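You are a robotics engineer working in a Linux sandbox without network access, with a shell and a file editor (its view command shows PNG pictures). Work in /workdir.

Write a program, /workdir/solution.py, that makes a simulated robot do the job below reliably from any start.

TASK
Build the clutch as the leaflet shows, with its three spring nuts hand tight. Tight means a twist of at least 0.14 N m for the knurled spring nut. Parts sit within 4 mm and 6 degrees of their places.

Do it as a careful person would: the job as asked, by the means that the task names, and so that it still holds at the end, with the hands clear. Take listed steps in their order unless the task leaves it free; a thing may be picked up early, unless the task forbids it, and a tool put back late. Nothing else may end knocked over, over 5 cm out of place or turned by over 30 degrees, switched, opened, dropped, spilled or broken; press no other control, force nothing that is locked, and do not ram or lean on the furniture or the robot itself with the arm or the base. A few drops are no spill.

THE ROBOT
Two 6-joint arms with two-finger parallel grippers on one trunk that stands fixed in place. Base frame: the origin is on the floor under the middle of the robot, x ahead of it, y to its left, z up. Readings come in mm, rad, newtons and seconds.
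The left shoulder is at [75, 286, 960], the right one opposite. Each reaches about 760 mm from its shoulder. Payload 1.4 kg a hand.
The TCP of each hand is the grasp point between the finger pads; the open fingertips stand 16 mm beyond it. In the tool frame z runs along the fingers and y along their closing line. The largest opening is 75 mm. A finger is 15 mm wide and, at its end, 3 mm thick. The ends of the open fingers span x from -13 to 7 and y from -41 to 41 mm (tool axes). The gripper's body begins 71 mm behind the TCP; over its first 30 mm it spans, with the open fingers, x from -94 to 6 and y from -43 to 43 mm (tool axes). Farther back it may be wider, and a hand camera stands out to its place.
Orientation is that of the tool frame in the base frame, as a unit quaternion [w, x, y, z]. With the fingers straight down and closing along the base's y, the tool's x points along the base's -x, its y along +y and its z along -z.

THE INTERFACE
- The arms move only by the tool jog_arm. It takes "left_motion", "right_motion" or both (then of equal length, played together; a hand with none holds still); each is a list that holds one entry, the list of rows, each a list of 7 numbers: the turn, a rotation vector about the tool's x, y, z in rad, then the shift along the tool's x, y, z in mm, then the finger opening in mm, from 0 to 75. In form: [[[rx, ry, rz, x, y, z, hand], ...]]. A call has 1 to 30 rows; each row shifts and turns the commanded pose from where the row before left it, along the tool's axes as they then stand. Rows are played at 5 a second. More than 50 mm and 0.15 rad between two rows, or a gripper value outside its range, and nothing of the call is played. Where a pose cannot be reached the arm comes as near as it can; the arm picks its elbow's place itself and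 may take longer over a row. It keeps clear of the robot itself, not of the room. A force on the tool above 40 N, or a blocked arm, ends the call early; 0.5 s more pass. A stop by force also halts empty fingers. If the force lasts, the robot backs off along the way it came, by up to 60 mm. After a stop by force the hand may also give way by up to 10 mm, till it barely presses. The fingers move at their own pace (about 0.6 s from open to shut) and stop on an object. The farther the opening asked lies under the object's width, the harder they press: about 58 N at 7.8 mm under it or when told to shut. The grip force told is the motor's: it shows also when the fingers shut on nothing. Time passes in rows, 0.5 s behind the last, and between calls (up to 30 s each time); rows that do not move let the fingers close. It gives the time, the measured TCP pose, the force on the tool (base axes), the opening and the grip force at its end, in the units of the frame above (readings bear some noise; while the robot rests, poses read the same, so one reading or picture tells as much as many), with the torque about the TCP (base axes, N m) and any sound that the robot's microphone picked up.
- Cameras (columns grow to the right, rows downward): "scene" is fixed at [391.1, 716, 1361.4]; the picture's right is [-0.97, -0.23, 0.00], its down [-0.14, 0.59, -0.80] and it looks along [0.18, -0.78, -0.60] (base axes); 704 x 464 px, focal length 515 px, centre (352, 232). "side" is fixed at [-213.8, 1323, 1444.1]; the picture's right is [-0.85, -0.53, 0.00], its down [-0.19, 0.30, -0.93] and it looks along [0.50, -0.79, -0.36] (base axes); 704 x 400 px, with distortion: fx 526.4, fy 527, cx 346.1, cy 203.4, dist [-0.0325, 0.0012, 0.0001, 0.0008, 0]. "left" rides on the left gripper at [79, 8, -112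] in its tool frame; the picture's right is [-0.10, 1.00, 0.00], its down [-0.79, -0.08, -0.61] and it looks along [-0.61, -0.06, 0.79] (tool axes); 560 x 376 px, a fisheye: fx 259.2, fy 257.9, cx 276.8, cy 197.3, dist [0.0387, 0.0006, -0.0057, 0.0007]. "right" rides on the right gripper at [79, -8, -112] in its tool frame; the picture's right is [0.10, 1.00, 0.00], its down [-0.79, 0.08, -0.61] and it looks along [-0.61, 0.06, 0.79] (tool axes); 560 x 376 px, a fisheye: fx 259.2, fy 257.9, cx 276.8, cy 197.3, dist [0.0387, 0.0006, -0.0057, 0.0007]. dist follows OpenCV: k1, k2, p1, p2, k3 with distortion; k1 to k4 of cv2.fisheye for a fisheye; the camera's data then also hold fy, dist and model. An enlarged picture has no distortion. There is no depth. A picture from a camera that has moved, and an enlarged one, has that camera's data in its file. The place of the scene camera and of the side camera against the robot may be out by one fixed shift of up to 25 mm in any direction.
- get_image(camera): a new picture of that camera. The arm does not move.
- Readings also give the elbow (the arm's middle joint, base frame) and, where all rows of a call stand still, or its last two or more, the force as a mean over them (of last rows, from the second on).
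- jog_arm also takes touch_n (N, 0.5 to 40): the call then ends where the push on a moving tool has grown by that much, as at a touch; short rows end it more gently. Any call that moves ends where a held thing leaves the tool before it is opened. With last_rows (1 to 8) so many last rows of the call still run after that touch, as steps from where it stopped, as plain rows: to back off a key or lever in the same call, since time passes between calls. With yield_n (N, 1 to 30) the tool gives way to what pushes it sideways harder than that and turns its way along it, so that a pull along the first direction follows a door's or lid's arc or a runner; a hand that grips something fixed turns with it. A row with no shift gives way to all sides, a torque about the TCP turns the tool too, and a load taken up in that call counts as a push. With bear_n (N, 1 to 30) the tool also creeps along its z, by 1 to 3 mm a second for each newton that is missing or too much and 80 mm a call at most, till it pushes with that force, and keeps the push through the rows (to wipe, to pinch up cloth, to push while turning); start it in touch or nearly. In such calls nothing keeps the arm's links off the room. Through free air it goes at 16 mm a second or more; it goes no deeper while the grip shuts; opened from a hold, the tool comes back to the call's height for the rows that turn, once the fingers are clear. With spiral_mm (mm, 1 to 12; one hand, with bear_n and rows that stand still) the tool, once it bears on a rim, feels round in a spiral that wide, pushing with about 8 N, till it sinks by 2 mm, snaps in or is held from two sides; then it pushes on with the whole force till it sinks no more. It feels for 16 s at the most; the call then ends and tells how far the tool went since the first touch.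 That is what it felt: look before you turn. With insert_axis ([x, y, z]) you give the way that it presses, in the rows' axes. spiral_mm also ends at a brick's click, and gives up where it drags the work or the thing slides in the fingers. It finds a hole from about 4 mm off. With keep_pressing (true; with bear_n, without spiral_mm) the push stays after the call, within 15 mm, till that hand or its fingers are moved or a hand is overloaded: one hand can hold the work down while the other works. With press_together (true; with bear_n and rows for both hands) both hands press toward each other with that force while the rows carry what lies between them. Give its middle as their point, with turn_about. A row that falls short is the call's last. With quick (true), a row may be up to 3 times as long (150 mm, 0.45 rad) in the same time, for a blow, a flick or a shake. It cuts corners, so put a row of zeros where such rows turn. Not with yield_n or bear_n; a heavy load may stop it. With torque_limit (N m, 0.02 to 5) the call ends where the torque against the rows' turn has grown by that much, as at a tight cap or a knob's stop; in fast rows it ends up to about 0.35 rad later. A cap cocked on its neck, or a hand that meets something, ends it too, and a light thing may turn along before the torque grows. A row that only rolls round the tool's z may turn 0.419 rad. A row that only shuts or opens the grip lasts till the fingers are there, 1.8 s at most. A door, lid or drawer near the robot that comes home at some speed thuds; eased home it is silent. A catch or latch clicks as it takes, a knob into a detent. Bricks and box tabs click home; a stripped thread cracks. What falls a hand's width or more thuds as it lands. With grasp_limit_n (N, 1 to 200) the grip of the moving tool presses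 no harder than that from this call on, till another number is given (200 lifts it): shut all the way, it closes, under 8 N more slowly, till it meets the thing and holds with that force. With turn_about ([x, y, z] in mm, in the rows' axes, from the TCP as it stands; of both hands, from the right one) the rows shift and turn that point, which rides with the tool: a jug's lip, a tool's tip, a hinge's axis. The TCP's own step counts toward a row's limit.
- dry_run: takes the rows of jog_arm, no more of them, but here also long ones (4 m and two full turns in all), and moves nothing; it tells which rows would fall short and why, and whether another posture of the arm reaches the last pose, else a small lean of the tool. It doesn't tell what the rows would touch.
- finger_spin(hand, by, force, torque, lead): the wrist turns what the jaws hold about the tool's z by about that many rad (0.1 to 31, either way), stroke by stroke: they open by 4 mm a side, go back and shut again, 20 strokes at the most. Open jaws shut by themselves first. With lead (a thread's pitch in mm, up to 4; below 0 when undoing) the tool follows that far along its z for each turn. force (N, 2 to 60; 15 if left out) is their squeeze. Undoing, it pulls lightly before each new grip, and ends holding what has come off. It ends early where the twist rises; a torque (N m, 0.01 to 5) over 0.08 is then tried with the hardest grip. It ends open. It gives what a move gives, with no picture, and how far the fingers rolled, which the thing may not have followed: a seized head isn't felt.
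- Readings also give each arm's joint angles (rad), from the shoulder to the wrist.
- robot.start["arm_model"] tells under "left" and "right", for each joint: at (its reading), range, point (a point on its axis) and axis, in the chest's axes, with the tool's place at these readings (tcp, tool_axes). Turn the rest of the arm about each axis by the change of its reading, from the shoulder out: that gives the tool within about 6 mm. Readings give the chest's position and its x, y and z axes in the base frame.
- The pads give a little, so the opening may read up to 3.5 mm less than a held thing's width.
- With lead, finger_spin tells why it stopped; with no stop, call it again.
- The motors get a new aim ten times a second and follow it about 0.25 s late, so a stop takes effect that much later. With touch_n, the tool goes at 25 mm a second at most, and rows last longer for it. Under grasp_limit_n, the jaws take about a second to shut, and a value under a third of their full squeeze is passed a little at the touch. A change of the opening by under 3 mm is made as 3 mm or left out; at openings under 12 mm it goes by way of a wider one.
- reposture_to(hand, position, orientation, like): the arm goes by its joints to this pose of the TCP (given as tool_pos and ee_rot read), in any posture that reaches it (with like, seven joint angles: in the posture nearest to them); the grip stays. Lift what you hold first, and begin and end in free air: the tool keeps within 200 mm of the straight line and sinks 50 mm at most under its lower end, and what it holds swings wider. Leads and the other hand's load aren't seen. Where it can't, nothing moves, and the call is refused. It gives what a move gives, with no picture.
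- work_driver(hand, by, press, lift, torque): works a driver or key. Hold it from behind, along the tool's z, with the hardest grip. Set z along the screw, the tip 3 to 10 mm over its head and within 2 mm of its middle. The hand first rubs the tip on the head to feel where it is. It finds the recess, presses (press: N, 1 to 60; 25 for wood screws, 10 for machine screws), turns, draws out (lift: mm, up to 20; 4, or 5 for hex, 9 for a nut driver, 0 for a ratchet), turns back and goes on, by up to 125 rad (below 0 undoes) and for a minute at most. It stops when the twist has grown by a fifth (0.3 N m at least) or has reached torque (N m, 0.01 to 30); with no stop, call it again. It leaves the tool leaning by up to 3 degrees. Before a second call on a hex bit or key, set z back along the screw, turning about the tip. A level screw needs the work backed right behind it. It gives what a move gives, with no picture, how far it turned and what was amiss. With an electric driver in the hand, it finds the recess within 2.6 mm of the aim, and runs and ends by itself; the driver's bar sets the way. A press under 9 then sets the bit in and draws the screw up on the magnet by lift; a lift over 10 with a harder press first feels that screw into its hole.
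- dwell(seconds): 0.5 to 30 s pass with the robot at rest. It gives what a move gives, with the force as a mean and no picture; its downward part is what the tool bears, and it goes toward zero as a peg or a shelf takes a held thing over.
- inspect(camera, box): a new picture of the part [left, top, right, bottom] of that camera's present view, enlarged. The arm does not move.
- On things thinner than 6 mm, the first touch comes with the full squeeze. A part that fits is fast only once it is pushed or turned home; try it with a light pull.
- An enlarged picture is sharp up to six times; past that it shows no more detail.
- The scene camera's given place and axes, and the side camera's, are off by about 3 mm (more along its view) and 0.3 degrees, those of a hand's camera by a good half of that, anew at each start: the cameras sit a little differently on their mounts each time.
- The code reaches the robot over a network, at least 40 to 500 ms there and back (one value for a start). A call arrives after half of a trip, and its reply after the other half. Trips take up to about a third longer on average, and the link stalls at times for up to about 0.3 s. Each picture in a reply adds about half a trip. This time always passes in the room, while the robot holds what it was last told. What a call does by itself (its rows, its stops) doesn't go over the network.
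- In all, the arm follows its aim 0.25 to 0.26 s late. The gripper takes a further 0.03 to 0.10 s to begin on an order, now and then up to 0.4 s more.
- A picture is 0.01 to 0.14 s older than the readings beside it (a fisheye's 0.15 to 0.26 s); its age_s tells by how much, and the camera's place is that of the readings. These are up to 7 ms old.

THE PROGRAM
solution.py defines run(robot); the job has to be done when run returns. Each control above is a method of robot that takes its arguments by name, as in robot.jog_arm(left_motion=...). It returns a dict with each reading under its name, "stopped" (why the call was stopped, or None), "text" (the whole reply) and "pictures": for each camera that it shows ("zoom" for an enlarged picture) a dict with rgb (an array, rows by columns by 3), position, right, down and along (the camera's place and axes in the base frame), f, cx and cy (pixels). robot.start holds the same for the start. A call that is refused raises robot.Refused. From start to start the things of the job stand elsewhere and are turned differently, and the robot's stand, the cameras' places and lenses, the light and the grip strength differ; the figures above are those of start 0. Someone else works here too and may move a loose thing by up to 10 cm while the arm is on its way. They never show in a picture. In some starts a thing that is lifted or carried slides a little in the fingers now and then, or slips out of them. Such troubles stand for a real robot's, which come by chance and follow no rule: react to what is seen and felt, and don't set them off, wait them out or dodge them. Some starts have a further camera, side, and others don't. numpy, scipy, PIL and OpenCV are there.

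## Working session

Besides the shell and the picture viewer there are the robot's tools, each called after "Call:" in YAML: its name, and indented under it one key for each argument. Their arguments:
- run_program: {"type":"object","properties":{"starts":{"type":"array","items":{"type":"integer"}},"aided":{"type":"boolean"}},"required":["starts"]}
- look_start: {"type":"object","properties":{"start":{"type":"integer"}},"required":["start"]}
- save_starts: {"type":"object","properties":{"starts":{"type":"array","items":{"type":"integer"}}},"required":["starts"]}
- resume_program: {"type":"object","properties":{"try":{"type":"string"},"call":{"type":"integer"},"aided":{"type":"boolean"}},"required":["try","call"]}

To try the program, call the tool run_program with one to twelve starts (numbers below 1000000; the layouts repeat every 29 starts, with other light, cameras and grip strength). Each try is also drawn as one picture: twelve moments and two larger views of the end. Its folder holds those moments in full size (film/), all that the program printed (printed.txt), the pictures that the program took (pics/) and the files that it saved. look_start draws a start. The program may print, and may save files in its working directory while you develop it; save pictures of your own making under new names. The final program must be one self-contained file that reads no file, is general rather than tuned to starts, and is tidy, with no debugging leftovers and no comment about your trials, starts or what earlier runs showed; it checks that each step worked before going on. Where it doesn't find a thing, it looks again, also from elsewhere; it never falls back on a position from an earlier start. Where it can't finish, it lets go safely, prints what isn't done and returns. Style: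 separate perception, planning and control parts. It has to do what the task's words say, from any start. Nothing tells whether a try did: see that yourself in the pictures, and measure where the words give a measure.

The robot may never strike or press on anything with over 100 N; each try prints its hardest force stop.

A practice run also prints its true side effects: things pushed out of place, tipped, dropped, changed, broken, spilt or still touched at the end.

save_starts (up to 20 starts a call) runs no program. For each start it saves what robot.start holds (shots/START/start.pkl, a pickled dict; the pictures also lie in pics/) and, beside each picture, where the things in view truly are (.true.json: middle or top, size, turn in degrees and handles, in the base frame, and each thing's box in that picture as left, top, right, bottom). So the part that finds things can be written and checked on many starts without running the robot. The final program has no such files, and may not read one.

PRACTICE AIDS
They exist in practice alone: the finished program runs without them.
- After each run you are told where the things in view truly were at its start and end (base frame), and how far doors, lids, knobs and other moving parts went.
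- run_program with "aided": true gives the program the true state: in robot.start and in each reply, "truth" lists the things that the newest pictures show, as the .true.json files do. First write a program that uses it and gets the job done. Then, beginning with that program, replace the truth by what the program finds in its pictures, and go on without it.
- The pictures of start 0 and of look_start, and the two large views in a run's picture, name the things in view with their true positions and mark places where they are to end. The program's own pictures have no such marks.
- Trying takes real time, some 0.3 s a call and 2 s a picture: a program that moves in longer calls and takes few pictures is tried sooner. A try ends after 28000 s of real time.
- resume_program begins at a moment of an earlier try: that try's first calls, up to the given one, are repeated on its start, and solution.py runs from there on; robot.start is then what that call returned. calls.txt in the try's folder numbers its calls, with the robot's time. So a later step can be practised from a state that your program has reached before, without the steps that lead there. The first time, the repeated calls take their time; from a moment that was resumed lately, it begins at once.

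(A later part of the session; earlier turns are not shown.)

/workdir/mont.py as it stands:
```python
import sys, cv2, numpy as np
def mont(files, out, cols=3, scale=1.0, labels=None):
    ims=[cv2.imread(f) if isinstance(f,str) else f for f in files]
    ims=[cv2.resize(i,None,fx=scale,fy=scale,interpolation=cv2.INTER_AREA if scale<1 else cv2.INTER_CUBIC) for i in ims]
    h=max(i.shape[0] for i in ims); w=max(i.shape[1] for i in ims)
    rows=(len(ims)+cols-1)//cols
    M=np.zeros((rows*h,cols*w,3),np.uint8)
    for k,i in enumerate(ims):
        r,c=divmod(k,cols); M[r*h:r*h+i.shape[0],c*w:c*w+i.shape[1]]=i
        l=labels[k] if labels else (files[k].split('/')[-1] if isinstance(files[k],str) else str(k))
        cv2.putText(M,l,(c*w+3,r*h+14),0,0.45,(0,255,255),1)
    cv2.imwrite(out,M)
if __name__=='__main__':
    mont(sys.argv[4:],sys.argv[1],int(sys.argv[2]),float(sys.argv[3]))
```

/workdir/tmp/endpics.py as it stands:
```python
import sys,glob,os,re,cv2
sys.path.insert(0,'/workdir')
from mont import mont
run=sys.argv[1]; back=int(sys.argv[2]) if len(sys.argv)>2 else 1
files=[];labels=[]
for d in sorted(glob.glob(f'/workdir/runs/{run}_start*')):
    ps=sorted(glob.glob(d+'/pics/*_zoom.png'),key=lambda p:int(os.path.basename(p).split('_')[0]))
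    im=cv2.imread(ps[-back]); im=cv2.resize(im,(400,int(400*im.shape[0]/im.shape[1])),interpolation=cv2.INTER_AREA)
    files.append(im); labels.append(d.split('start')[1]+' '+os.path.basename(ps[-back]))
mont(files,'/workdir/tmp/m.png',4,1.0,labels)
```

Call:
run_program:
  starts: [8700,8701,8702,8703,8705,8706,8710,8711,8713,8719,8726,8727]

```text
start 8700: the program ran to its end; ended at 1901 s after 1161 calls; force stops 0; side effects: none; picture: runs/040_start8700/film.png
truly, at the start (base frame, mm): clutch basket middle [604.0, -52.0, 786.0], turned -95.0 degrees; friction plate middle [504.0, 128.0, 760.0], turned -89.0 degrees; steel plate middle [501.0, 278.0, 759.0], turned -89.0 degrees; friction plate middle [651.0, 281.0, 760.0], turned -89.0 degrees; steel plate middle [654.0, 131.0, 759.0], turned -89.0 degrees; friction plate middle [670.0, -240.0, 760.0], turned -90.0 degrees; clutch lifter middle [564.0, -283.0, 759.0], turned -17.0 degrees; pressure plate middle [670.0, -390.0, 770.0], turned -90.0 degrees; spring cup middle [524.0, -173.0, 760.0], turned 66.0 degrees; clutch spring middle [456.0, -143.0, 748.0], turned 37.0 degrees; spring cup middle [534.0, -380.0, 760.0], turned -122.0 degrees; clutch spring middle [451.0, -310.0, 765.0], turned -150.0 degrees; spring cup middle [580.0, -326.0, 760.0], turned -173.0 degrees; clutch spring middle [486.0, -374.0, 765.0], turned -10.0 degrees; knurled spring nut middle [441.0, -275.0, 749.0], turned 91.0 degrees; knurled spring nut middle [583.0, -415.0, 755.0], turned -15.0 degrees
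truly, at the end (base frame, mm): clutch basket middle [604.0, -52.0, 786.0], turned -95.0 degrees; friction plate middle [604.0, -54.0, 788.0], turned -50.0 degrees; steel plate middle [604.0, -53.0, 786.0], turned -70.0 degrees; friction plate middle [603.0, -53.0, 783.0], turned -94.0 degrees; steel plate middle [603.0, -52.0, 791.0], turned -58.0 degrees; friction plate middle [603.0, -52.0, 793.0], turned -140.0 degrees; pressure plate middle [603.0, -53.0, 807.0], turned -95.0 degrees; spring cup middle [627.0, -55.0, 800.0], turned 80.0 degrees; clutch spring middle [589.0, -74.0, 806.0], turned -169.0 degrees; spring cup middle [590.0, -73.0, 799.0], turned -86.0 degrees; clutch spring middle [627.0, -54.0, 806.0], turned -129.0 degrees; spring cup middle [593.0, -31.0, 800.0], turned -127.0 degrees; clutch spring middle [593.0, -30.0, 806.0], turned 10.0 degrees; knurled spring nut middle [590.0, -72.0, 828.0], turned -11.0 degrees; knurled spring nut middle [628.0, -54.0, 829.0], turned 37.0 degrees; knurled spring nut middle [593.0, -31.0, 828.0], turned -40.0 degrees
A nut is down and tight at 0.23 N m.
A nut is down and tight at 0.23 N m.
A nut is down and tight at 0.24 N m.

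start 8701: the program ran to its end; ended at 1981 s after 1199 calls; force stops 0; side effects: none; picture: runs/040_start8701/film.png
truly, at the start (base frame, mm): clutch basket middle [593.0, -15.0, 786.0], turned 83.0 degrees; friction plate middle [452.0, 199.0, 760.0], turned -91.0 degrees; steel plate middle [456.0, 349.0, 759.0], turned -91.0 degrees; friction plate middle [606.0, 345.0, 760.0], turned -91.0 degrees; steel plate middle [602.0, 195.0, 759.0], turned -91.0 degrees; friction plate middle [620.0, -190.0, 760.0], turned -90.0 degrees; clutch lifter middle [486.0, -275.0, 759.0], turned -14.0 degrees; pressure plate middle [649.0, -342.0, 767.0], turned -56.0 degrees; spring cup middle [510.0, -165.0, 760.0], turned -90.0 degrees; clutch spring middle [468.0, -98.0, 748.0], turned 180.0 degrees; spring cup middle [510.0, -225.0, 760.0], turned -90.0 degrees; clutch spring middle [402.0, -290.0, 765.0], turned 107.0 degrees; spring cup middle [531.0, -289.0, 760.0], turned -177.0 degrees; clutch spring middle [511.0, -396.0, 765.0], turned 71.0 degrees; knurled spring nut middle [405.0, -159.0, 755.0], turned 37.0 degrees; knurled spring nut middle [418.0, -222.0, 755.0], turned -123.0 degrees
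truly, at the end (base frame, mm): clutch basket middle [593.0, -15.0, 786.0], turned 83.0 degrees; friction plate middle [594.0, -15.0, 788.0], turned -142.0 degrees; steel plate middle [593.0, -15.0, 786.0], turned -169.0 degrees; friction plate middle [594.0, -15.0, 783.0], turned 173.0 degrees; steel plate middle [594.0, -16.0, 791.0], turned -60.0 degrees; friction plate middle [594.0, -15.0, 793.0], turned -97.0 degrees; clutch lifter middle [593.0, -15.0, 794.0], turned -30.0 degrees; pressure plate middle [594.0, -15.0, 807.0], turned -37.0 degrees; spring cup middle [570.0, -13.0, 800.0], turned -77.0 degrees; clutch spring middle [607.0, 4.0, 806.0], turned 43.0 degrees; spring cup middle [603.0, -38.0, 800.0], turned -56.0 degrees; clutch spring middle [570.0, -13.0, 806.0], turned 135.0 degrees; spring cup middle [608.0, 4.0, 800.0], turned -138.0 degrees; clutch spring middle [604.0, -37.0, 806.0], turned 98.0 degrees; knurled spring nut middle [569.0, -12.0, 829.0], turned 53.0 degrees; knurled spring nut middle [607.0, 4.0, 828.0], turned -172.0 degrees
Trying again, as the friction plate slipped out of the left hand.
A nut is down and tight at 0.20 N m.
A nut is down and tight at 0.23 N m.
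A nut is down and tight at 0.24 N m.

start 8702: the program ran to its end; ended at 2377 s after 1192 calls; force stops 0; side effects: none; picture: runs/040_start8702/film.png
truly, at the start (base frame, mm): clutch basket middle [558.0, -1.0, 786.0], turned -74.0 degrees; friction plate middle [475.0, 190.0, 760.0], turned -89.0 degrees; steel plate middle [473.0, 340.0, 759.0], turned -89.0 degrees; friction plate middle [623.0, 342.0, 760.0], turned -89.0 degrees; steel plate middle [625.0, 192.0, 759.0], turned -89.0 degrees; friction plate middle [620.0, -190.0, 760.0], turned -90.0 degrees; clutch lifter middle [522.0, -347.0, 759.0], turned -39.0 degrees; pressure plate middle [620.0, -340.0, 770.0], turned -90.0 degrees; spring cup middle [414.0, -184.0, 760.0], turned -64.0 degrees; clutch spring middle [457.0, -175.0, 765.0], turned 125.0 degrees; spring cup middle [499.0, -215.0, 760.0], turned -157.0 degrees; clutch spring middle [433.0, -389.0, 765.0], turned 91.0 degrees; spring cup middle [533.0, -390.0, 760.0], turned 154.0 degrees; clutch spring middle [533.0, -278.0, 765.0], turned -80.0 degrees; knurled spring nut middle [416.0, -128.0, 755.0], turned 31.0 degrees; knurled spring nut middle [406.0, -355.0, 755.0], turned -61.0 degrees
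truly, at the end (base frame, mm): clutch basket middle [558.0, -1.0, 786.0], turned -74.0 degrees; friction plate middle [558.0, -2.0, 788.0], turned -74.0 degrees; steel plate middle [558.0, -2.0, 786.0], turned 164.0 degrees; friction plate middle [558.0, -2.0, 783.0], turned 151.0 degrees; steel plate middle [559.0, -1.0, 791.0], turned -61.0 degrees; friction plate middle [557.0, -3.0, 793.0], turned -119.0 degrees; clutch lifter middle [558.0, -1.0, 794.0], turned 47.0 degrees; pressure plate middle [558.0, -1.0, 807.0], turned -74.0 degrees; spring cup middle [581.0, 6.0, 800.0], turned -57.0 degrees; clutch spring middle [580.0, 6.0, 806.0], turned 129.0 degrees; spring cup middle [541.0, 16.0, 800.0], turned -163.0 degrees; clutch spring middle [540.0, 16.0, 806.0], turned 112.0 degrees; spring cup middle [553.0, -25.0, 799.0], turned -162.0 degrees; clutch spring middle [553.0, -25.0, 806.0], turned -37.0 degrees; knurled spring nut middle [541.0, 16.0, 829.0], turned -6.0 degrees; knurled spring nut middle [581.0, 5.0, 829.0], turned -17.0 degrees
Trying again, as the clutch spring is no longer where it was.
A nut is down and tight at 0.25 N m.
A nut is down and tight at 0.23 N m.
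A nut is down and tight at 0.20 N m.

start 8703: the program ran to its end; ended at 2261 s after 1173 calls; force stops 0; side effects: none; picture: runs/040_start8703/film.png
truly, at the start (base frame, mm): clutch basket middle [584.0, -8.0, 786.0], turned -82.0 degrees; friction plate middle [448.0, 175.0, 760.0], turned -90.0 degrees; steel plate middle [447.0, 325.0, 759.0], turned -90.0 degrees; friction plate middle [597.0, 326.0, 760.0], turned -90.0 degrees; steel plate middle [598.0, 176.0, 759.0], turned -90.0 degrees; friction plate middle [625.0, -193.0, 760.0], turned -87.0 degrees; clutch lifter middle [461.0, -338.0, 759.0], turned 54.0 degrees; pressure plate middle [658.0, -397.0, 766.0], turned -115.0 degrees; spring cup middle [503.0, -139.0, 760.0], turned 14.0 degrees; clutch spring middle [391.0, -355.0, 756.0], turned 114.0 degrees; spring cup middle [542.0, -355.0, 760.0], turned 85.0 degrees; clutch spring middle [447.0, -236.0, 765.0], turned -3.0 degrees; spring cup middle [524.0, -281.0, 760.0], turned 29.0 degrees; clutch spring middle [594.0, -290.0, 765.0], turned 128.0 degrees; knurled spring nut middle [434.0, -177.0, 755.0], turned -87.0 degrees; knurled spring nut middle [535.0, -213.0, 755.0], turned -143.0 degrees
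truly, at the end (base frame, mm): clutch basket middle [584.0, -8.0, 786.0], turned -82.0 degrees; friction plate middle [583.0, -8.0, 788.0], turned -37.0 degrees; steel plate middle [584.0, -10.0, 786.0], turned 180.0 degrees; friction plate middle [584.0, -9.0, 783.0], turned -82.0 degrees; steel plate middle [584.0, -9.0, 791.0], turned -70.0 degrees; friction plate middle [584.0, -8.0, 793.0], turned -127.0 degrees; clutch lifter middle [584.0, -8.0, 794.0], turned 132.0 degrees; pressure plate middle [584.0, -9.0, 807.0], turned -82.0 degrees; spring cup middle [607.0, -5.0, 800.0], turned 21.0 degrees; clutch spring middle [574.0, -33.0, 806.0], turned 147.0 degrees; spring cup middle [575.0, -32.0, 799.0], turned 124.0 degrees; clutch spring middle [606.0, -4.0, 806.0], turned 14.0 degrees; spring cup middle [568.0, 10.0, 799.0], turned 42.0 degrees; clutch spring middle [567.0, 10.0, 806.0], turned 133.0 degrees; knurled spring nut middle [607.0, -5.0, 829.0], turned -88.0 degrees; knurled spring nut middle [569.0, 11.0, 828.0], turned 146.0 degrees
A nut is down and tight at 0.20 N m.
A nut is down and tight at 0.21 N m.
A nut is down and tight at 0.27 N m.

start 8705: the program ran to its end; ended at 1983 s after 1210 calls; force stops 0; side effects: none; picture: runs/040_start8705/film.png
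truly, at the start (base frame, mm): clutch basket middle [528.0, 3.0, 786.0], turned -20.0 degrees; friction plate middle [470.0, 190.0, 760.0], turned -90.0 degrees; steel plate middle [470.0, 340.0, 759.0], turned -90.0 degrees; friction plate middle [620.0, 340.0, 760.0], turned -90.0 degrees; steel plate middle [620.0, 190.0, 759.0], turned -90.0 degrees; friction plate middle [620.0, -190.0, 760.0], turned -90.0 degrees; clutch lifter middle [414.0, -355.0, 759.0], turned 50.0 degrees; pressure plate middle [599.0, -369.0, 766.0], turned 92.0 degrees; spring cup middle [372.0, -269.0, 751.0], turned 82.0 degrees; clutch spring middle [474.0, -177.0, 765.0], turned 12.0 degrees; spring cup middle [509.0, -343.0, 760.0], turned 61.0 degrees; clutch spring middle [430.0, -390.0, 765.0], turned 154.0 degrees; spring cup middle [513.0, -270.0, 760.0], turned 127.0 degrees; clutch spring middle [468.0, -331.0, 765.0], turned 176.0 degrees; knurled spring nut middle [423.0, -129.0, 755.0], turned -78.0 degrees; knurled spring nut middle [490.0, -221.0, 755.0], turned 47.0 degrees
truly, at the end (base frame, mm): clutch basket middle [528.0, 3.0, 786.0], turned -20.0 degrees; friction plate middle [529.0, 2.0, 788.0], turned -20.0 degrees; steel plate middle [529.0, 2.0, 786.0], turned 136.0 degrees; friction plate middle [528.0, 2.0, 783.0], turned 160.0 degrees; steel plate middle [528.0, 1.0, 791.0], turned -56.0 degrees; friction plate middle [528.0, 3.0, 793.0], turned -110.0 degrees; clutch lifter middle [528.0, 3.0, 794.0], turned 70.0 degrees; pressure plate middle [528.0, 3.0, 807.0], turned 99.0 degrees; spring cup middle [544.0, -16.0, 799.0], turned 56.0 degrees; clutch spring middle [536.0, 26.0, 806.0], turned 8.0 degrees; spring cup middle [504.0, -2.0,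 800.0], turned 110.0 degrees; clutch spring middle [544.0, -17.0, 806.0], turned -172.0 degrees; spring cup middle [536.0, 25.0, 800.0], turned 162.0 degrees; clutch spring middle [505.0, -2.0, 806.0], turned -146.0 degrees; knurled spring nut middle [536.0, 25.0, 829.0], turned -44.0 degrees; knurled spring nut middle [543.0, -15.0, 828.0], turned -21.0 degrees
Trying again, as the spring cup slipped out of the right hand.
A nut is down and tight at 0.20 N m.
A nut is down and tight at 0.24 N m.
A nut is down and tight at 0.21 N m.

start 8706: the program ran to its end; ended at 2014 s after 1226 calls; force stops 0; side effects: none; picture: runs/040_start8706/film.png
truly, at the start (base frame, mm): clutch basket middle [550.0, 50.0, 786.0], turned -90.0 degrees; friction plate middle [463.0, 227.0, 760.0], turned -89.0 degrees; steel plate middle [460.0, 377.0, 759.0], turned -89.0 degrees; friction plate middle [610.0, 379.0, 760.0], turned -89.0 degrees; steel plate middle [613.0, 229.0, 759.0], turned -89.0 degrees; friction plate middle [620.0, -140.0, 760.0], turned -90.0 degrees; clutch lifter middle [410.0, -326.0, 759.0], turned -21.0 degrees; pressure plate middle [654.0, -346.0, 763.0], turned -36.0 degrees; spring cup middle [522.0, -44.0, 751.0], turned 0.0 degrees; clutch spring middle [453.0, -142.0, 765.0], turned 168.0 degrees; spring cup middle [507.0, -342.0, 760.0], turned -7.0 degrees; clutch spring middle [404.0, -279.0, 765.0], turned -62.0 degrees; spring cup middle [517.0, -271.0, 760.0], turned -4.0 degrees; clutch spring middle [502.0, -306.0, 765.0], turned 87.0 degrees; knurled spring nut middle [430.0, -81.0, 755.0], turned 22.0 degrees; knurled spring nut middle [548.0, -321.0, 755.0], turned -49.0 degrees
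truly, at the end (base frame, mm): clutch basket middle [550.0, 50.0, 786.0], turned -90.0 degrees; friction plate middle [549.0, 50.0, 788.0], turned -45.0 degrees; steel plate middle [549.0, 49.0, 786.0], turned -163.0 degrees; friction plate middle [551.0, 49.0, 783.0], turned 180.0 degrees; steel plate middle [550.0, 50.0, 791.0], turned -53.0 degrees; friction plate middle [549.0, 50.0, 793.0], turned -90.0 degrees; clutch lifter middle [550.0, 50.0, 794.0], turned 40.0 degrees; pressure plate middle [550.0, 50.0, 807.0], turned 30.0 degrees; spring cup middle [538.0, 29.0, 799.0], turned -25.0 degrees; clutch spring middle [574.0, 51.0, 806.0], turned -179.0 degrees; spring cup middle [538.0, 70.0, 799.0], turned 51.0 degrees; clutch spring middle [539.0, 70.0, 806.0], turned -40.0 degrees; spring cup middle [574.0, 50.0, 800.0], turned 41.0 degrees; clutch spring middle [537.0, 29.0, 806.0], turned 130.0 degrees; knurled spring nut middle [574.0, 50.0, 829.0], turned 1.0 degrees; knurled spring nut middle [538.0, 71.0, 828.0], turned -105.0 degrees
Trying again, as the clutch spring is no longer where it was.
A nut is down and tight at 0.23 N m.
A nut is down and tight at 0.28 N m.
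A nut is down and tight at 0.21 N m.

start 8710: the program ran to its end; ended at 2112 s after 1179 calls; force stops 0; side effects: none; picture: runs/040_start8710/film.png
truly, at the start (base frame, mm): clutch basket middle [600.0, -50.0, 786.0], turned -90.0 degrees; friction plate middle [517.0, 140.0, 760.0], turned -92.0 degrees; steel plate middle [521.0, 290.0, 759.0], turned -92.0 degrees; friction plate middle [671.0, 285.0, 760.0], turned -92.0 degrees; steel plate middle [667.0, 135.0, 759.0], turned -92.0 degrees; friction plate middle [670.0, -240.0, 760.0], turned -90.0 degrees; clutch lifter middle [532.0, -299.0, 759.0], turned 79.0 degrees; pressure plate middle [670.0, -390.0, 770.0], turned -90.0 degrees; spring cup middle [555.0, -144.0, 751.0], turned -8.0 degrees; clutch spring middle [447.0, -162.0, 756.0], turned 10.0 degrees; spring cup middle [574.0, -253.0, 760.0], turned 162.0 degrees; clutch spring middle [589.0, -382.0, 765.0], turned -66.0 degrees; spring cup middle [571.0, -322.0, 760.0], turned 118.0 degrees; clutch spring middle [468.0, -430.0, 765.0], turned 114.0 degrees; knurled spring nut middle [480.0, -215.0, 755.0], turned -90.0 degrees; knurled spring nut middle [468.0, -302.0, 755.0], turned 178.0 degrees
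truly, at the end (base frame, mm): clutch basket middle [600.0, -50.0, 786.0], turned -90.0 degrees; friction plate middle [599.0, -50.0, 788.0], turned -135.0 degrees; steel plate middle [599.0, -51.0, 786.0], turned 173.0 degrees; friction plate middle [600.0, -51.0, 783.0], turned -90.0 degrees; steel plate middle [599.0, -52.0, 791.0], turned -66.0 degrees; friction plate middle [600.0, -50.0, 793.0], turned -135.0 degrees; clutch lifter middle [600.0, -50.0, 794.0], turned 137.0 degrees; pressure plate middle [600.0, -50.0, 807.0], turned -90.0 degrees; spring cup middle [588.0, -71.0, 799.0], turned -106.0 degrees; clutch spring middle [623.0, -49.0, 806.0], turned 1.0 degrees; spring cup middle [624.0, -49.0, 800.0], turned 179.0 degrees; clutch spring middle [586.0, -29.0, 806.0], turned -48.0 degrees; spring cup middle [587.0, -29.0, 799.0], turned 126.0 degrees; clutch spring middle [588.0, -71.0, 806.0], turned 154.0 degrees; knurled spring nut middle [624.0, -50.0, 828.0], turned -132.0 degrees; knurled spring nut middle [588.0, -71.0, 828.0], turned 81.0 degrees
A nut is down and tight at 0.31 N m.
A nut is down and tight at 0.31 N m.
A nut is down and tight at 0.25 N m.

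start 8711: the program ran to its end; ended at 1985 s after 1270 calls; force stops 1, the hardest at 48 N; side effects: none; picture: runs/040_start8711/film.png
truly, at the start (base frame, mm): clutch basket middle [595.0, 13.0, 786.0], turned 7.0 degrees; friction plate middle [516.0, 196.0, 760.0], turned -89.0 degrees; steel plate middle [513.0, 346.0, 759.0], turned -89.0 degrees; friction plate middle [663.0, 349.0, 760.0], turned -89.0 degrees; steel plate middle [666.0, 199.0, 759.0], turned -89.0 degrees; friction plate middle [670.0, -190.0, 760.0], turned -90.0 degrees; clutch lifter middle [536.0, -337.0, 759.0], turned -173.0 degrees; pressure plate middle [672.0, -358.0, 770.0], turned -136.0 degrees; spring cup middle [560.0, -165.0, 760.0], turned -90.0 degrees; clutch spring middle [480.0, -133.0, 765.0], turned -96.0 degrees; spring cup middle [532.0, -218.0, 760.0], turned -146.0 degrees; clutch spring middle [504.0, -258.0, 765.0], turned 99.0 degrees; spring cup middle [560.0, -285.0, 760.0], turned -90.0 degrees; clutch spring middle [560.0, -385.0, 765.0], turned -3.0 degrees; knurled spring nut middle [439.0, -373.0, 750.0], turned 71.0 degrees; knurled spring nut middle [478.0, -328.0, 755.0], turned 7.0 degrees
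truly, at the end (base frame, mm): clutch basket middle [595.0, 13.0, 786.0], turned 7.0 degrees; friction plate middle [596.0, 13.0, 788.0], turned -38.0 degrees; steel plate middle [595.0, 12.0, 786.0], turned -173.0 degrees; friction plate middle [594.0, 12.0, 783.0], turned -173.0 degrees; steel plate middle [596.0, 12.0, 791.0], turned -41.0 degrees; friction plate middle [595.0, 12.0, 793.0], turned -128.0 degrees; clutch lifter middle [595.0, 12.0, 794.0], turned -127.0 degrees; pressure plate middle [594.0, 12.0, 807.0], turned -113.0 degrees; spring cup middle [591.0, 36.0, 800.0], turned -47.0 degrees; clutch spring middle [591.0, 36.0, 806.0], turned -95.0 degrees; spring cup middle [576.0, -2.0, 799.0], turned -130.0 degrees; clutch spring middle [575.0, -3.0, 806.0], turned 134.0 degrees; spring cup middle [617.0, 3.0, 799.0], turned -78.0 degrees; clutch spring middle [616.0, 4.0, 806.0], turned 17.0 degrees; knurled spring nut middle [617.0, 3.0, 828.0], turned 57.0 degrees; knurled spring nut middle [576.0, -2.0, 828.0], turned -53.0 degrees
A nut is down and tight at 0.23 N m.
A nut is down and tight at 0.24 N m.
A nut is down and tight at 0.29 N m.

start 8713: the program ran to its end; ended at 2341 s after 1186 calls; force stops 0; side effects: none; picture: runs/040_start8713/film.png
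truly, at the start (base frame, mm): clutch basket middle [551.0, -44.0, 786.0], turned -14.0 degrees; friction plate middle [470.0, 140.0, 760.0], turned -90.0 degrees; steel plate middle [470.0, 290.0, 759.0], turned -90.0 degrees; friction plate middle [620.0, 290.0, 760.0], turned -90.0 degrees; steel plate middle [620.0, 140.0, 759.0], turned -90.0 degrees; friction plate middle [619.0, -240.0, 760.0], turned -88.0 degrees; clutch lifter middle [446.0, -399.0, 759.0], turned -72.0 degrees; pressure plate middle [624.0, -365.0, 770.0], turned -18.0 degrees; spring cup middle [430.0, -158.0, 751.0], turned -21.0 degrees; clutch spring middle [468.0, -221.0, 765.0], turned -88.0 degrees; spring cup middle [527.0, -259.0, 760.0], turned 108.0 degrees; clutch spring middle [525.0, -321.0, 765.0], turned -69.0 degrees; spring cup middle [461.0, -442.0, 760.0], turned -138.0 degrees; clutch spring middle [527.0, -423.0, 765.0], turned 49.0 degrees; knurled spring nut middle [503.0, -192.0, 755.0], turned 6.0 degrees; knurled spring nut middle [478.0, -358.0, 755.0], turned 76.0 degrees
truly, at the end (base frame, mm): clutch basket middle [551.0, -44.0, 786.0], turned -14.0 degrees; friction plate middle [552.0, -44.0, 788.0], turned -149.0 degrees; steel plate middle [552.0, -45.0, 786.0], turned 178.0 degrees; friction plate middle [551.0, -45.0, 783.0], turned 166.0 degrees; steel plate middle [551.0, -45.0, 791.0], turned -62.0 degrees; friction plate middle [551.0, -45.0, 793.0], turned -149.0 degrees; clutch lifter middle [551.0, -44.0, 794.0], turned -45.0 degrees; pressure plate middle [551.0, -44.0, 807.0], turned -14.0 degrees; spring cup middle [569.0, -61.0, 799.0], turned -165.0 degrees; clutch spring middle [555.0, -21.0, 806.0], turned -59.0 degrees; spring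 cup middle [556.0, -21.0, 800.0], turned 136.0 degrees; clutch spring middle [527.0, -52.0, 806.0], turned -26.0 degrees; spring cup middle [528.0, -51.0, 799.0], turned -103.0 degrees; clutch spring middle [569.0, -61.0, 806.0], turned 70.0 degrees; knurled spring nut middle [557.0, -21.0, 829.0], turned 1.0 degrees; knurled spring nut middle [528.0, -51.0, 828.0], turned 55.0 degrees
Trying again, as the spring cup is no longer where it was.
A nut is down and tight at 0.29 N m.
A nut is down and tight at 0.26 N m.
A nut is down and tight at 0.25 N m.

start 8719: the program ran to its end; ended at 1859 s after 1177 calls; force stops 0; side effects: none; picture: runs/040_start8719/film.png
truly, at the start (base frame, mm): clutch basket middle [560.0, -118.0, 786.0], turned -176.0 degrees; friction plate middle [395.0, 61.0, 760.0], turned -88.0 degrees; steel plate middle [389.0, 211.0, 759.0], turned -88.0 degrees; friction plate middle [539.0, 217.0, 760.0], turned -88.0 degrees; steel plate middle [545.0, 67.0, 759.0], turned -88.0 degrees; friction plate middle [552.0, -295.0, 760.0], turned -91.0 degrees; clutch lifter middle [423.0, -497.0, 759.0], turned 136.0 degrees; pressure plate middle [540.0, -469.0, 768.0], turned 5.0 degrees; spring cup middle [400.0, -210.0, 751.0], turned -159.0 degrees; clutch spring middle [429.0, -263.0, 765.0], turned 168.0 degrees; spring cup middle [361.0, -429.0, 760.0], turned 130.0 degrees; clutch spring middle [403.0, -425.0, 765.0], turned -74.0 degrees; spring cup middle [415.0, -338.0, 760.0], turned 60.0 degrees; clutch spring middle [401.0, -387.0, 765.0], turned -91.0 degrees; knurled spring nut middle [363.0, -267.0, 755.0], turned -91.0 degrees; knurled spring nut middle [359.0, -309.0, 755.0], turned 95.0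 degrees
truly, at the end (base frame, mm): clutch basket middle [560.0, -118.0, 786.0], turned -176.0 degrees; friction plate middle [559.0, -118.0, 788.0], turned -131.0 degrees; steel plate middle [559.0, -118.0, 786.0], turned -141.0 degrees; friction plate middle [560.0, -119.0, 783.0], turned -41.0 degrees; steel plate middle [560.0, -118.0, 791.0], turned -140.0 degrees; friction plate middle [560.0, -119.0, 793.0], turned -131.0 degrees; clutch lifter middle [560.0, -118.0, 794.0], turned 140.0 degrees; pressure plate middle [561.0, -119.0, 807.0], turned 63.0 degrees; spring cup middle [562.0, -142.0, 800.0], turned -134.0 degrees; clutch spring middle [563.0, -142.0, 806.0], turned 162.0 degrees; spring cup middle [539.0, -108.0, 799.0], turned 171.0 degrees; clutch spring middle [539.0, -108.0, 806.0], turned -46.0 degrees; spring cup middle [581.0, -105.0, 799.0], turned 95.0 degrees; clutch spring middle [581.0, -104.0, 806.0], turned -46.0 degrees; knurled spring nut middle [562.0, -142.0, 829.0], turned -97.0 degrees; knurled spring nut middle [580.0, -105.0, 828.0], turned 84.0 degrees
A nut is down and tight at 0.29 N m.
A nut is down and tight at 0.24 N m.
A nut is down and tight at 0.29 N m.

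start 8726: the program ran to its end; ended at 1949 s after 1102 calls; force stops 0; side effects: none; picture: runs/040_start8726/film.png
truly, at the start (base frame, mm): clutch basket middle [566.0, -2.0, 786.0], turned -90.0 degrees; friction plate middle [451.0, 187.0, 760.0], turned -89.0 degrees; steel plate middle [448.0, 337.0, 759.0], turned -89.0 degrees; friction plate middle [598.0, 340.0, 760.0], turned -89.0 degrees; steel plate middle [601.0, 190.0, 759.0], turned -89.0 degrees; friction plate middle [620.0, -190.0, 760.0], turned -90.0 degrees; clutch lifter middle [479.0, -326.0, 759.0], turned -30.0 degrees; pressure plate middle [615.0, -372.0, 770.0], turned -39.0 degrees; spring cup middle [406.0, -175.0, 760.0], turned -52.0 degrees; clutch spring middle [458.0, -125.0, 765.0], turned -79.0 degrees; spring cup middle [484.0, -387.0, 760.0], turned -138.0 degrees; clutch spring middle [408.0, -227.0, 765.0], turned -39.0 degrees; spring cup middle [510.0, -285.0, 760.0], turned -90.0 degrees; clutch spring middle [505.0, -206.0, 765.0], turned -112.0 degrees; knurled spring nut middle [423.0, -112.0, 751.0], turned -114.0 degrees; knurled spring nut middle [436.0, -330.0, 755.0], turned -34.0 degrees
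truly, at the end (base frame, mm): clutch basket middle [566.0, -2.0, 786.0], turned -90.0 degrees; friction plate middle [566.0, -3.0, 788.0], turned -45.0 degrees; steel plate middle [566.0, -3.0, 786.0], turned -162.0 degrees; friction plate middle [565.0, -2.0, 783.0], turned 180.0 degrees; steel plate middle [565.0, -2.0, 791.0], turned -77.0 degrees; friction plate middle [565.0, -2.0, 793.0], turned -135.0 degrees; clutch lifter middle [565.0, -2.0, 794.0], turned 32.0 degrees; pressure plate middle [565.0, -2.0, 807.0], turned 30.0 degrees; spring cup middle [589.0, -2.0, 800.0], turned -45.0 degrees; clutch spring middle [588.0, -1.0, 806.0], turned -83.0 degrees; spring cup middle [553.0, -24.0, 799.0], turned -98.0 degrees; clutch spring middle [552.0, -23.0, 806.0], turned -20.0 degrees; spring cup middle [553.0, 18.0, 799.0], turned -32.0 degrees; clutch spring middle [553.0, 18.0, 806.0], turned -124.0 degrees; knurled spring nut middle [554.0, -23.0, 828.0], turned 133.0 degrees; knurled spring nut middle [590.0, -2.0, 829.0], turned -21.0 degrees
A nut is down and tight at 0.22 N m.
A nut is down and tight at 0.20 N m.
A nut is down and tight at 0.21 N m.

start 8727: the program ran to its end; ended at 2136 s after 1247 calls; force stops 0; side effects: none; picture: runs/040_start8727/film.png
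truly, at the start (base frame, mm): clutch basket middle [599.0, 7.0, 786.0], turned 107.0 degrees; friction plate middle [470.0, 190.0, 760.0], turned -90.0 degrees; steel plate middle [470.0, 340.0, 759.0], turned -90.0 degrees; friction plate middle [620.0, 340.0, 760.0], turned -90.0 degrees; steel plate middle [620.0, 190.0, 759.0], turned -90.0 degrees; friction plate middle [620.0, -190.0, 760.0], turned -90.0 degrees; clutch lifter middle [443.0, -368.0, 759.0], turned -155.0 degrees; pressure plate middle [644.0, -370.0, 766.0], turned -116.0 degrees; spring cup middle [519.0, -136.0, 760.0], turned -143.0 degrees; clutch spring middle [376.0, -266.0, 748.0], turned 90.0 degrees; spring cup middle [510.0, -225.0, 760.0], turned -90.0 degrees; clutch spring middle [449.0, -262.0, 765.0], turned -47.0 degrees; spring cup middle [456.0, -214.0, 760.0], turned 55.0 degrees; clutch spring middle [531.0, -337.0, 765.0], turned -78.0 degrees; knurled spring nut middle [472.0, -131.0, 755.0], turned 41.0 degrees; knurled spring nut middle [417.0, -306.0, 755.0], turned -69.0 degrees
truly, at the end (base frame, mm): clutch basket middle [599.0, 7.0, 786.0], turned 107.0 degrees; friction plate middle [598.0, 7.0, 788.0], turned -28.0 degrees; steel plate middle [598.0, 8.0, 786.0], turned 155.0 degrees; friction plate middle [599.0, 7.0, 783.0], turned -163.0 degrees; steel plate middle [600.0, 7.0, 791.0], turned -47.0 degrees; friction plate middle [598.0, 7.0, 793.0], turned -118.0 degrees; clutch lifter middle [598.0, 6.0, 794.0], turned -128.0 degrees; pressure plate middle [598.0, 7.0, 807.0], turned -133.0 degrees; spring cup middle [576.0, 0.0, 800.0], turned -129.0 degrees; clutch spring middle [603.0, 31.0, 806.0], turned 59.0 degrees; spring cup middle [604.0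, 31.0, 799.0], turned -54.0 degrees; clutch spring middle [576.0, -1.0, 806.0], turned -33.0 degrees; spring cup middle [616.0, -9.0, 800.0], turned 70.0 degrees; clutch spring middle [616.0, -9.0, 806.0], turned -32.0 degrees; knurled spring nut middle [576.0, 0.0, 829.0], turned 85.0 degrees; knurled spring nut middle [616.0, -10.0, 828.0], turned -117.0 degrees
Trying again, as the friction plate slipped out of the right hand.
Trying again, as the clutch spring slipped out of the right hand.
A nut is down and tight at 0.20 N m.
A nut is down and tight at 0.27 N m.
Trying again, as the knurled spring nut moved as the fingers came down.
Trying again, as the knurled spring nut cannot be gripped.
A nut is down and tight at 0.20 N m.
```

```bash
cd /workdir
md5sum solution.py bak/v8/solution_built.py runs/039_start5804/solution.py runs/040_start8700/solution.py; python3 tmp/endpics.py 040 1; grep -n -i "force" runs/040_start8711/calls.txt | cut -c1-300 | head; head -5 runs/040_start8711/calls.txt | cut -c1-300
```

```text
25f9a681d235cc5ac49df861e31fd4e5  solution.py
25f9a681d235cc5ac49df861e31fd4e5  bak/v8/solution_built.py
25f9a681d235cc5ac49df861e31fd4e5  runs/039_start5804/solution.py
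25f9a681d235cc5ac49df861e31fd4e5  runs/040_start8700/solution.py
1 0.2 s inspect
2 0.5 s inspect
3 0.7 s get_image
4 2.2 s inspect
5 6.0 s jog_arm
```

View /workdir/tmp/m.png

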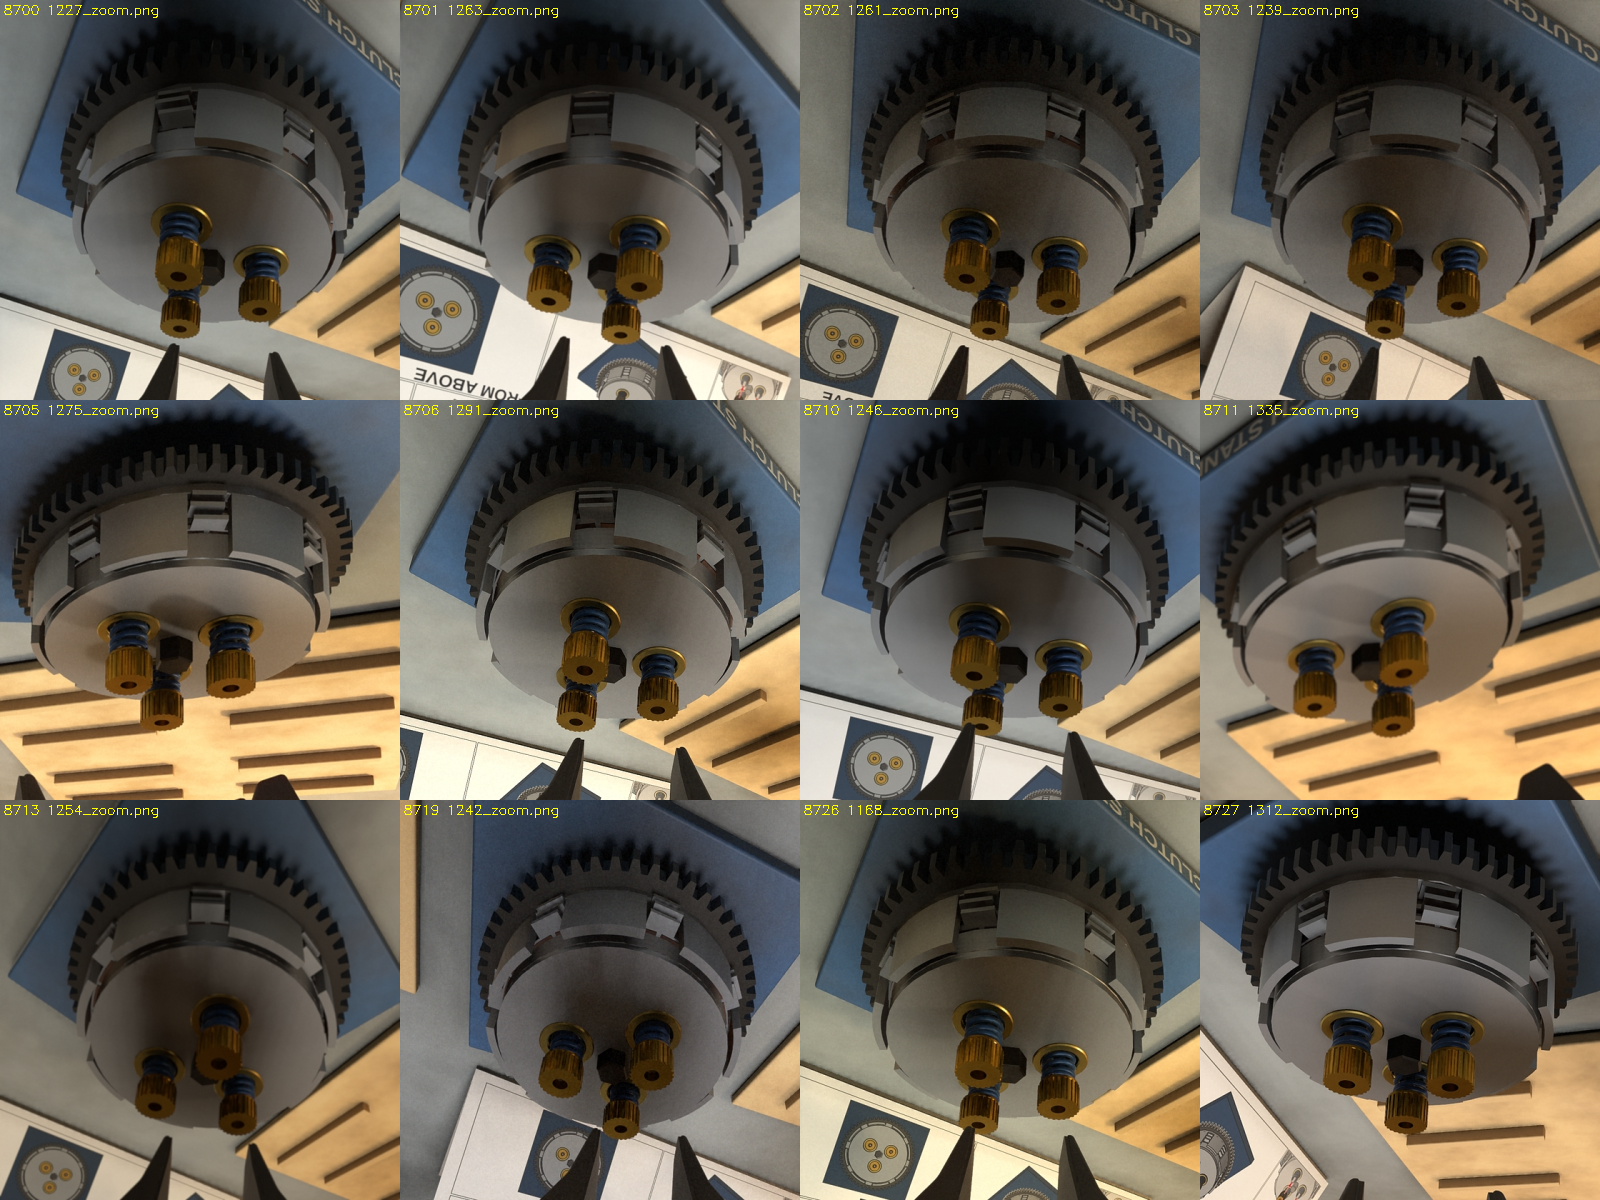

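```bash
cd /workdir && cat tmp/pp; ls runs/040_start8700/film; awk '$2>560 && $2<900' runs/040_start8700/calls.txt | sed -n '1p;$p'; tmp/pp runs/040_start8700 300 480 3 8 0.35
```

```text
#!/bin/bash
# tmp/pp rundir from to every cols scale
python3 mont.py tmp/m.png $5 $6 $(ls $1/pics/*_zoom.png | xargs -n1 basename | sort -n | awk -F_ -v a=$2 -v b=$3 -v e=$4 -v d=$1 '$1+0>=a && $1+0<=b && (n++%e==0){print d"/pics/"$0}')
00_0s.png
01_53s.png
02_104s.png
03_181s.png
04_287s.png
05_448s.png
06_648s.png
07_799s.png
08_989s.png
09_1293s.png
10_1591s.png
11_1901s.png
455 560.2 s jog_arm
754 899.2 s jog_arm
```

View /workdir/tmp/m.png

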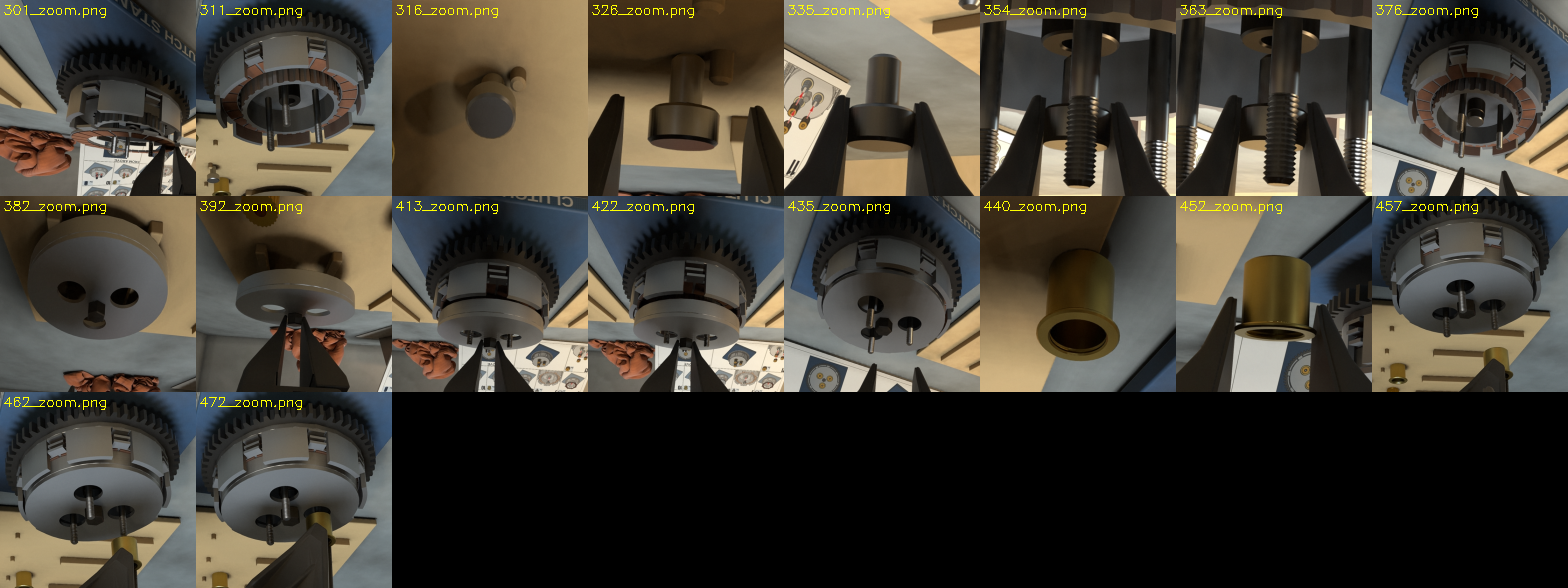

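```bash
cd /workdir && awk '{$1="";$2="";print}' runs/040_start8711/calls.txt | sort | uniq -c | sort -rn | head; cat runs/040_start8711/printed.txt; grep -n "stopped" src/*.py | cut -c1-200
```

```text
    917   s jog_arm
    351   s inspect
      1   s reposture_to
      1   s get_image
A nut is down and tight at 0.23 N m.
A nut is down and tight at 0.24 N m.
A nut is down and tight at 0.29 N m.
src/g_control.py:109:            reason = reply["stopped"] or next((f"{key}: {reply[key]}" for key in reply if "out of reach" in key), None)
src/g_control.py:217:            raise Trouble(f"the {self.name} arm was stopped")
src/g_control.py:254:                raise Trouble(f"the {self.name} arm was stopped")
src/i_work.py:231:    def check_stroke(arm, tool, stopped):
src/i_work.py:234:        if stopped or norm(miss[:2]) > 5.0 or norm(miss[3:]) > rad(3.0):
src/i_work.py:246:            stopped = arm.play(there + there[-1:] * 2 + back + back[-1:], openings, grasp_limit_n=RUNNING_SQUEEZE)
src/i_work.py:249:            self.check_stroke(arm, frame(foot) @ grip, stopped)
```

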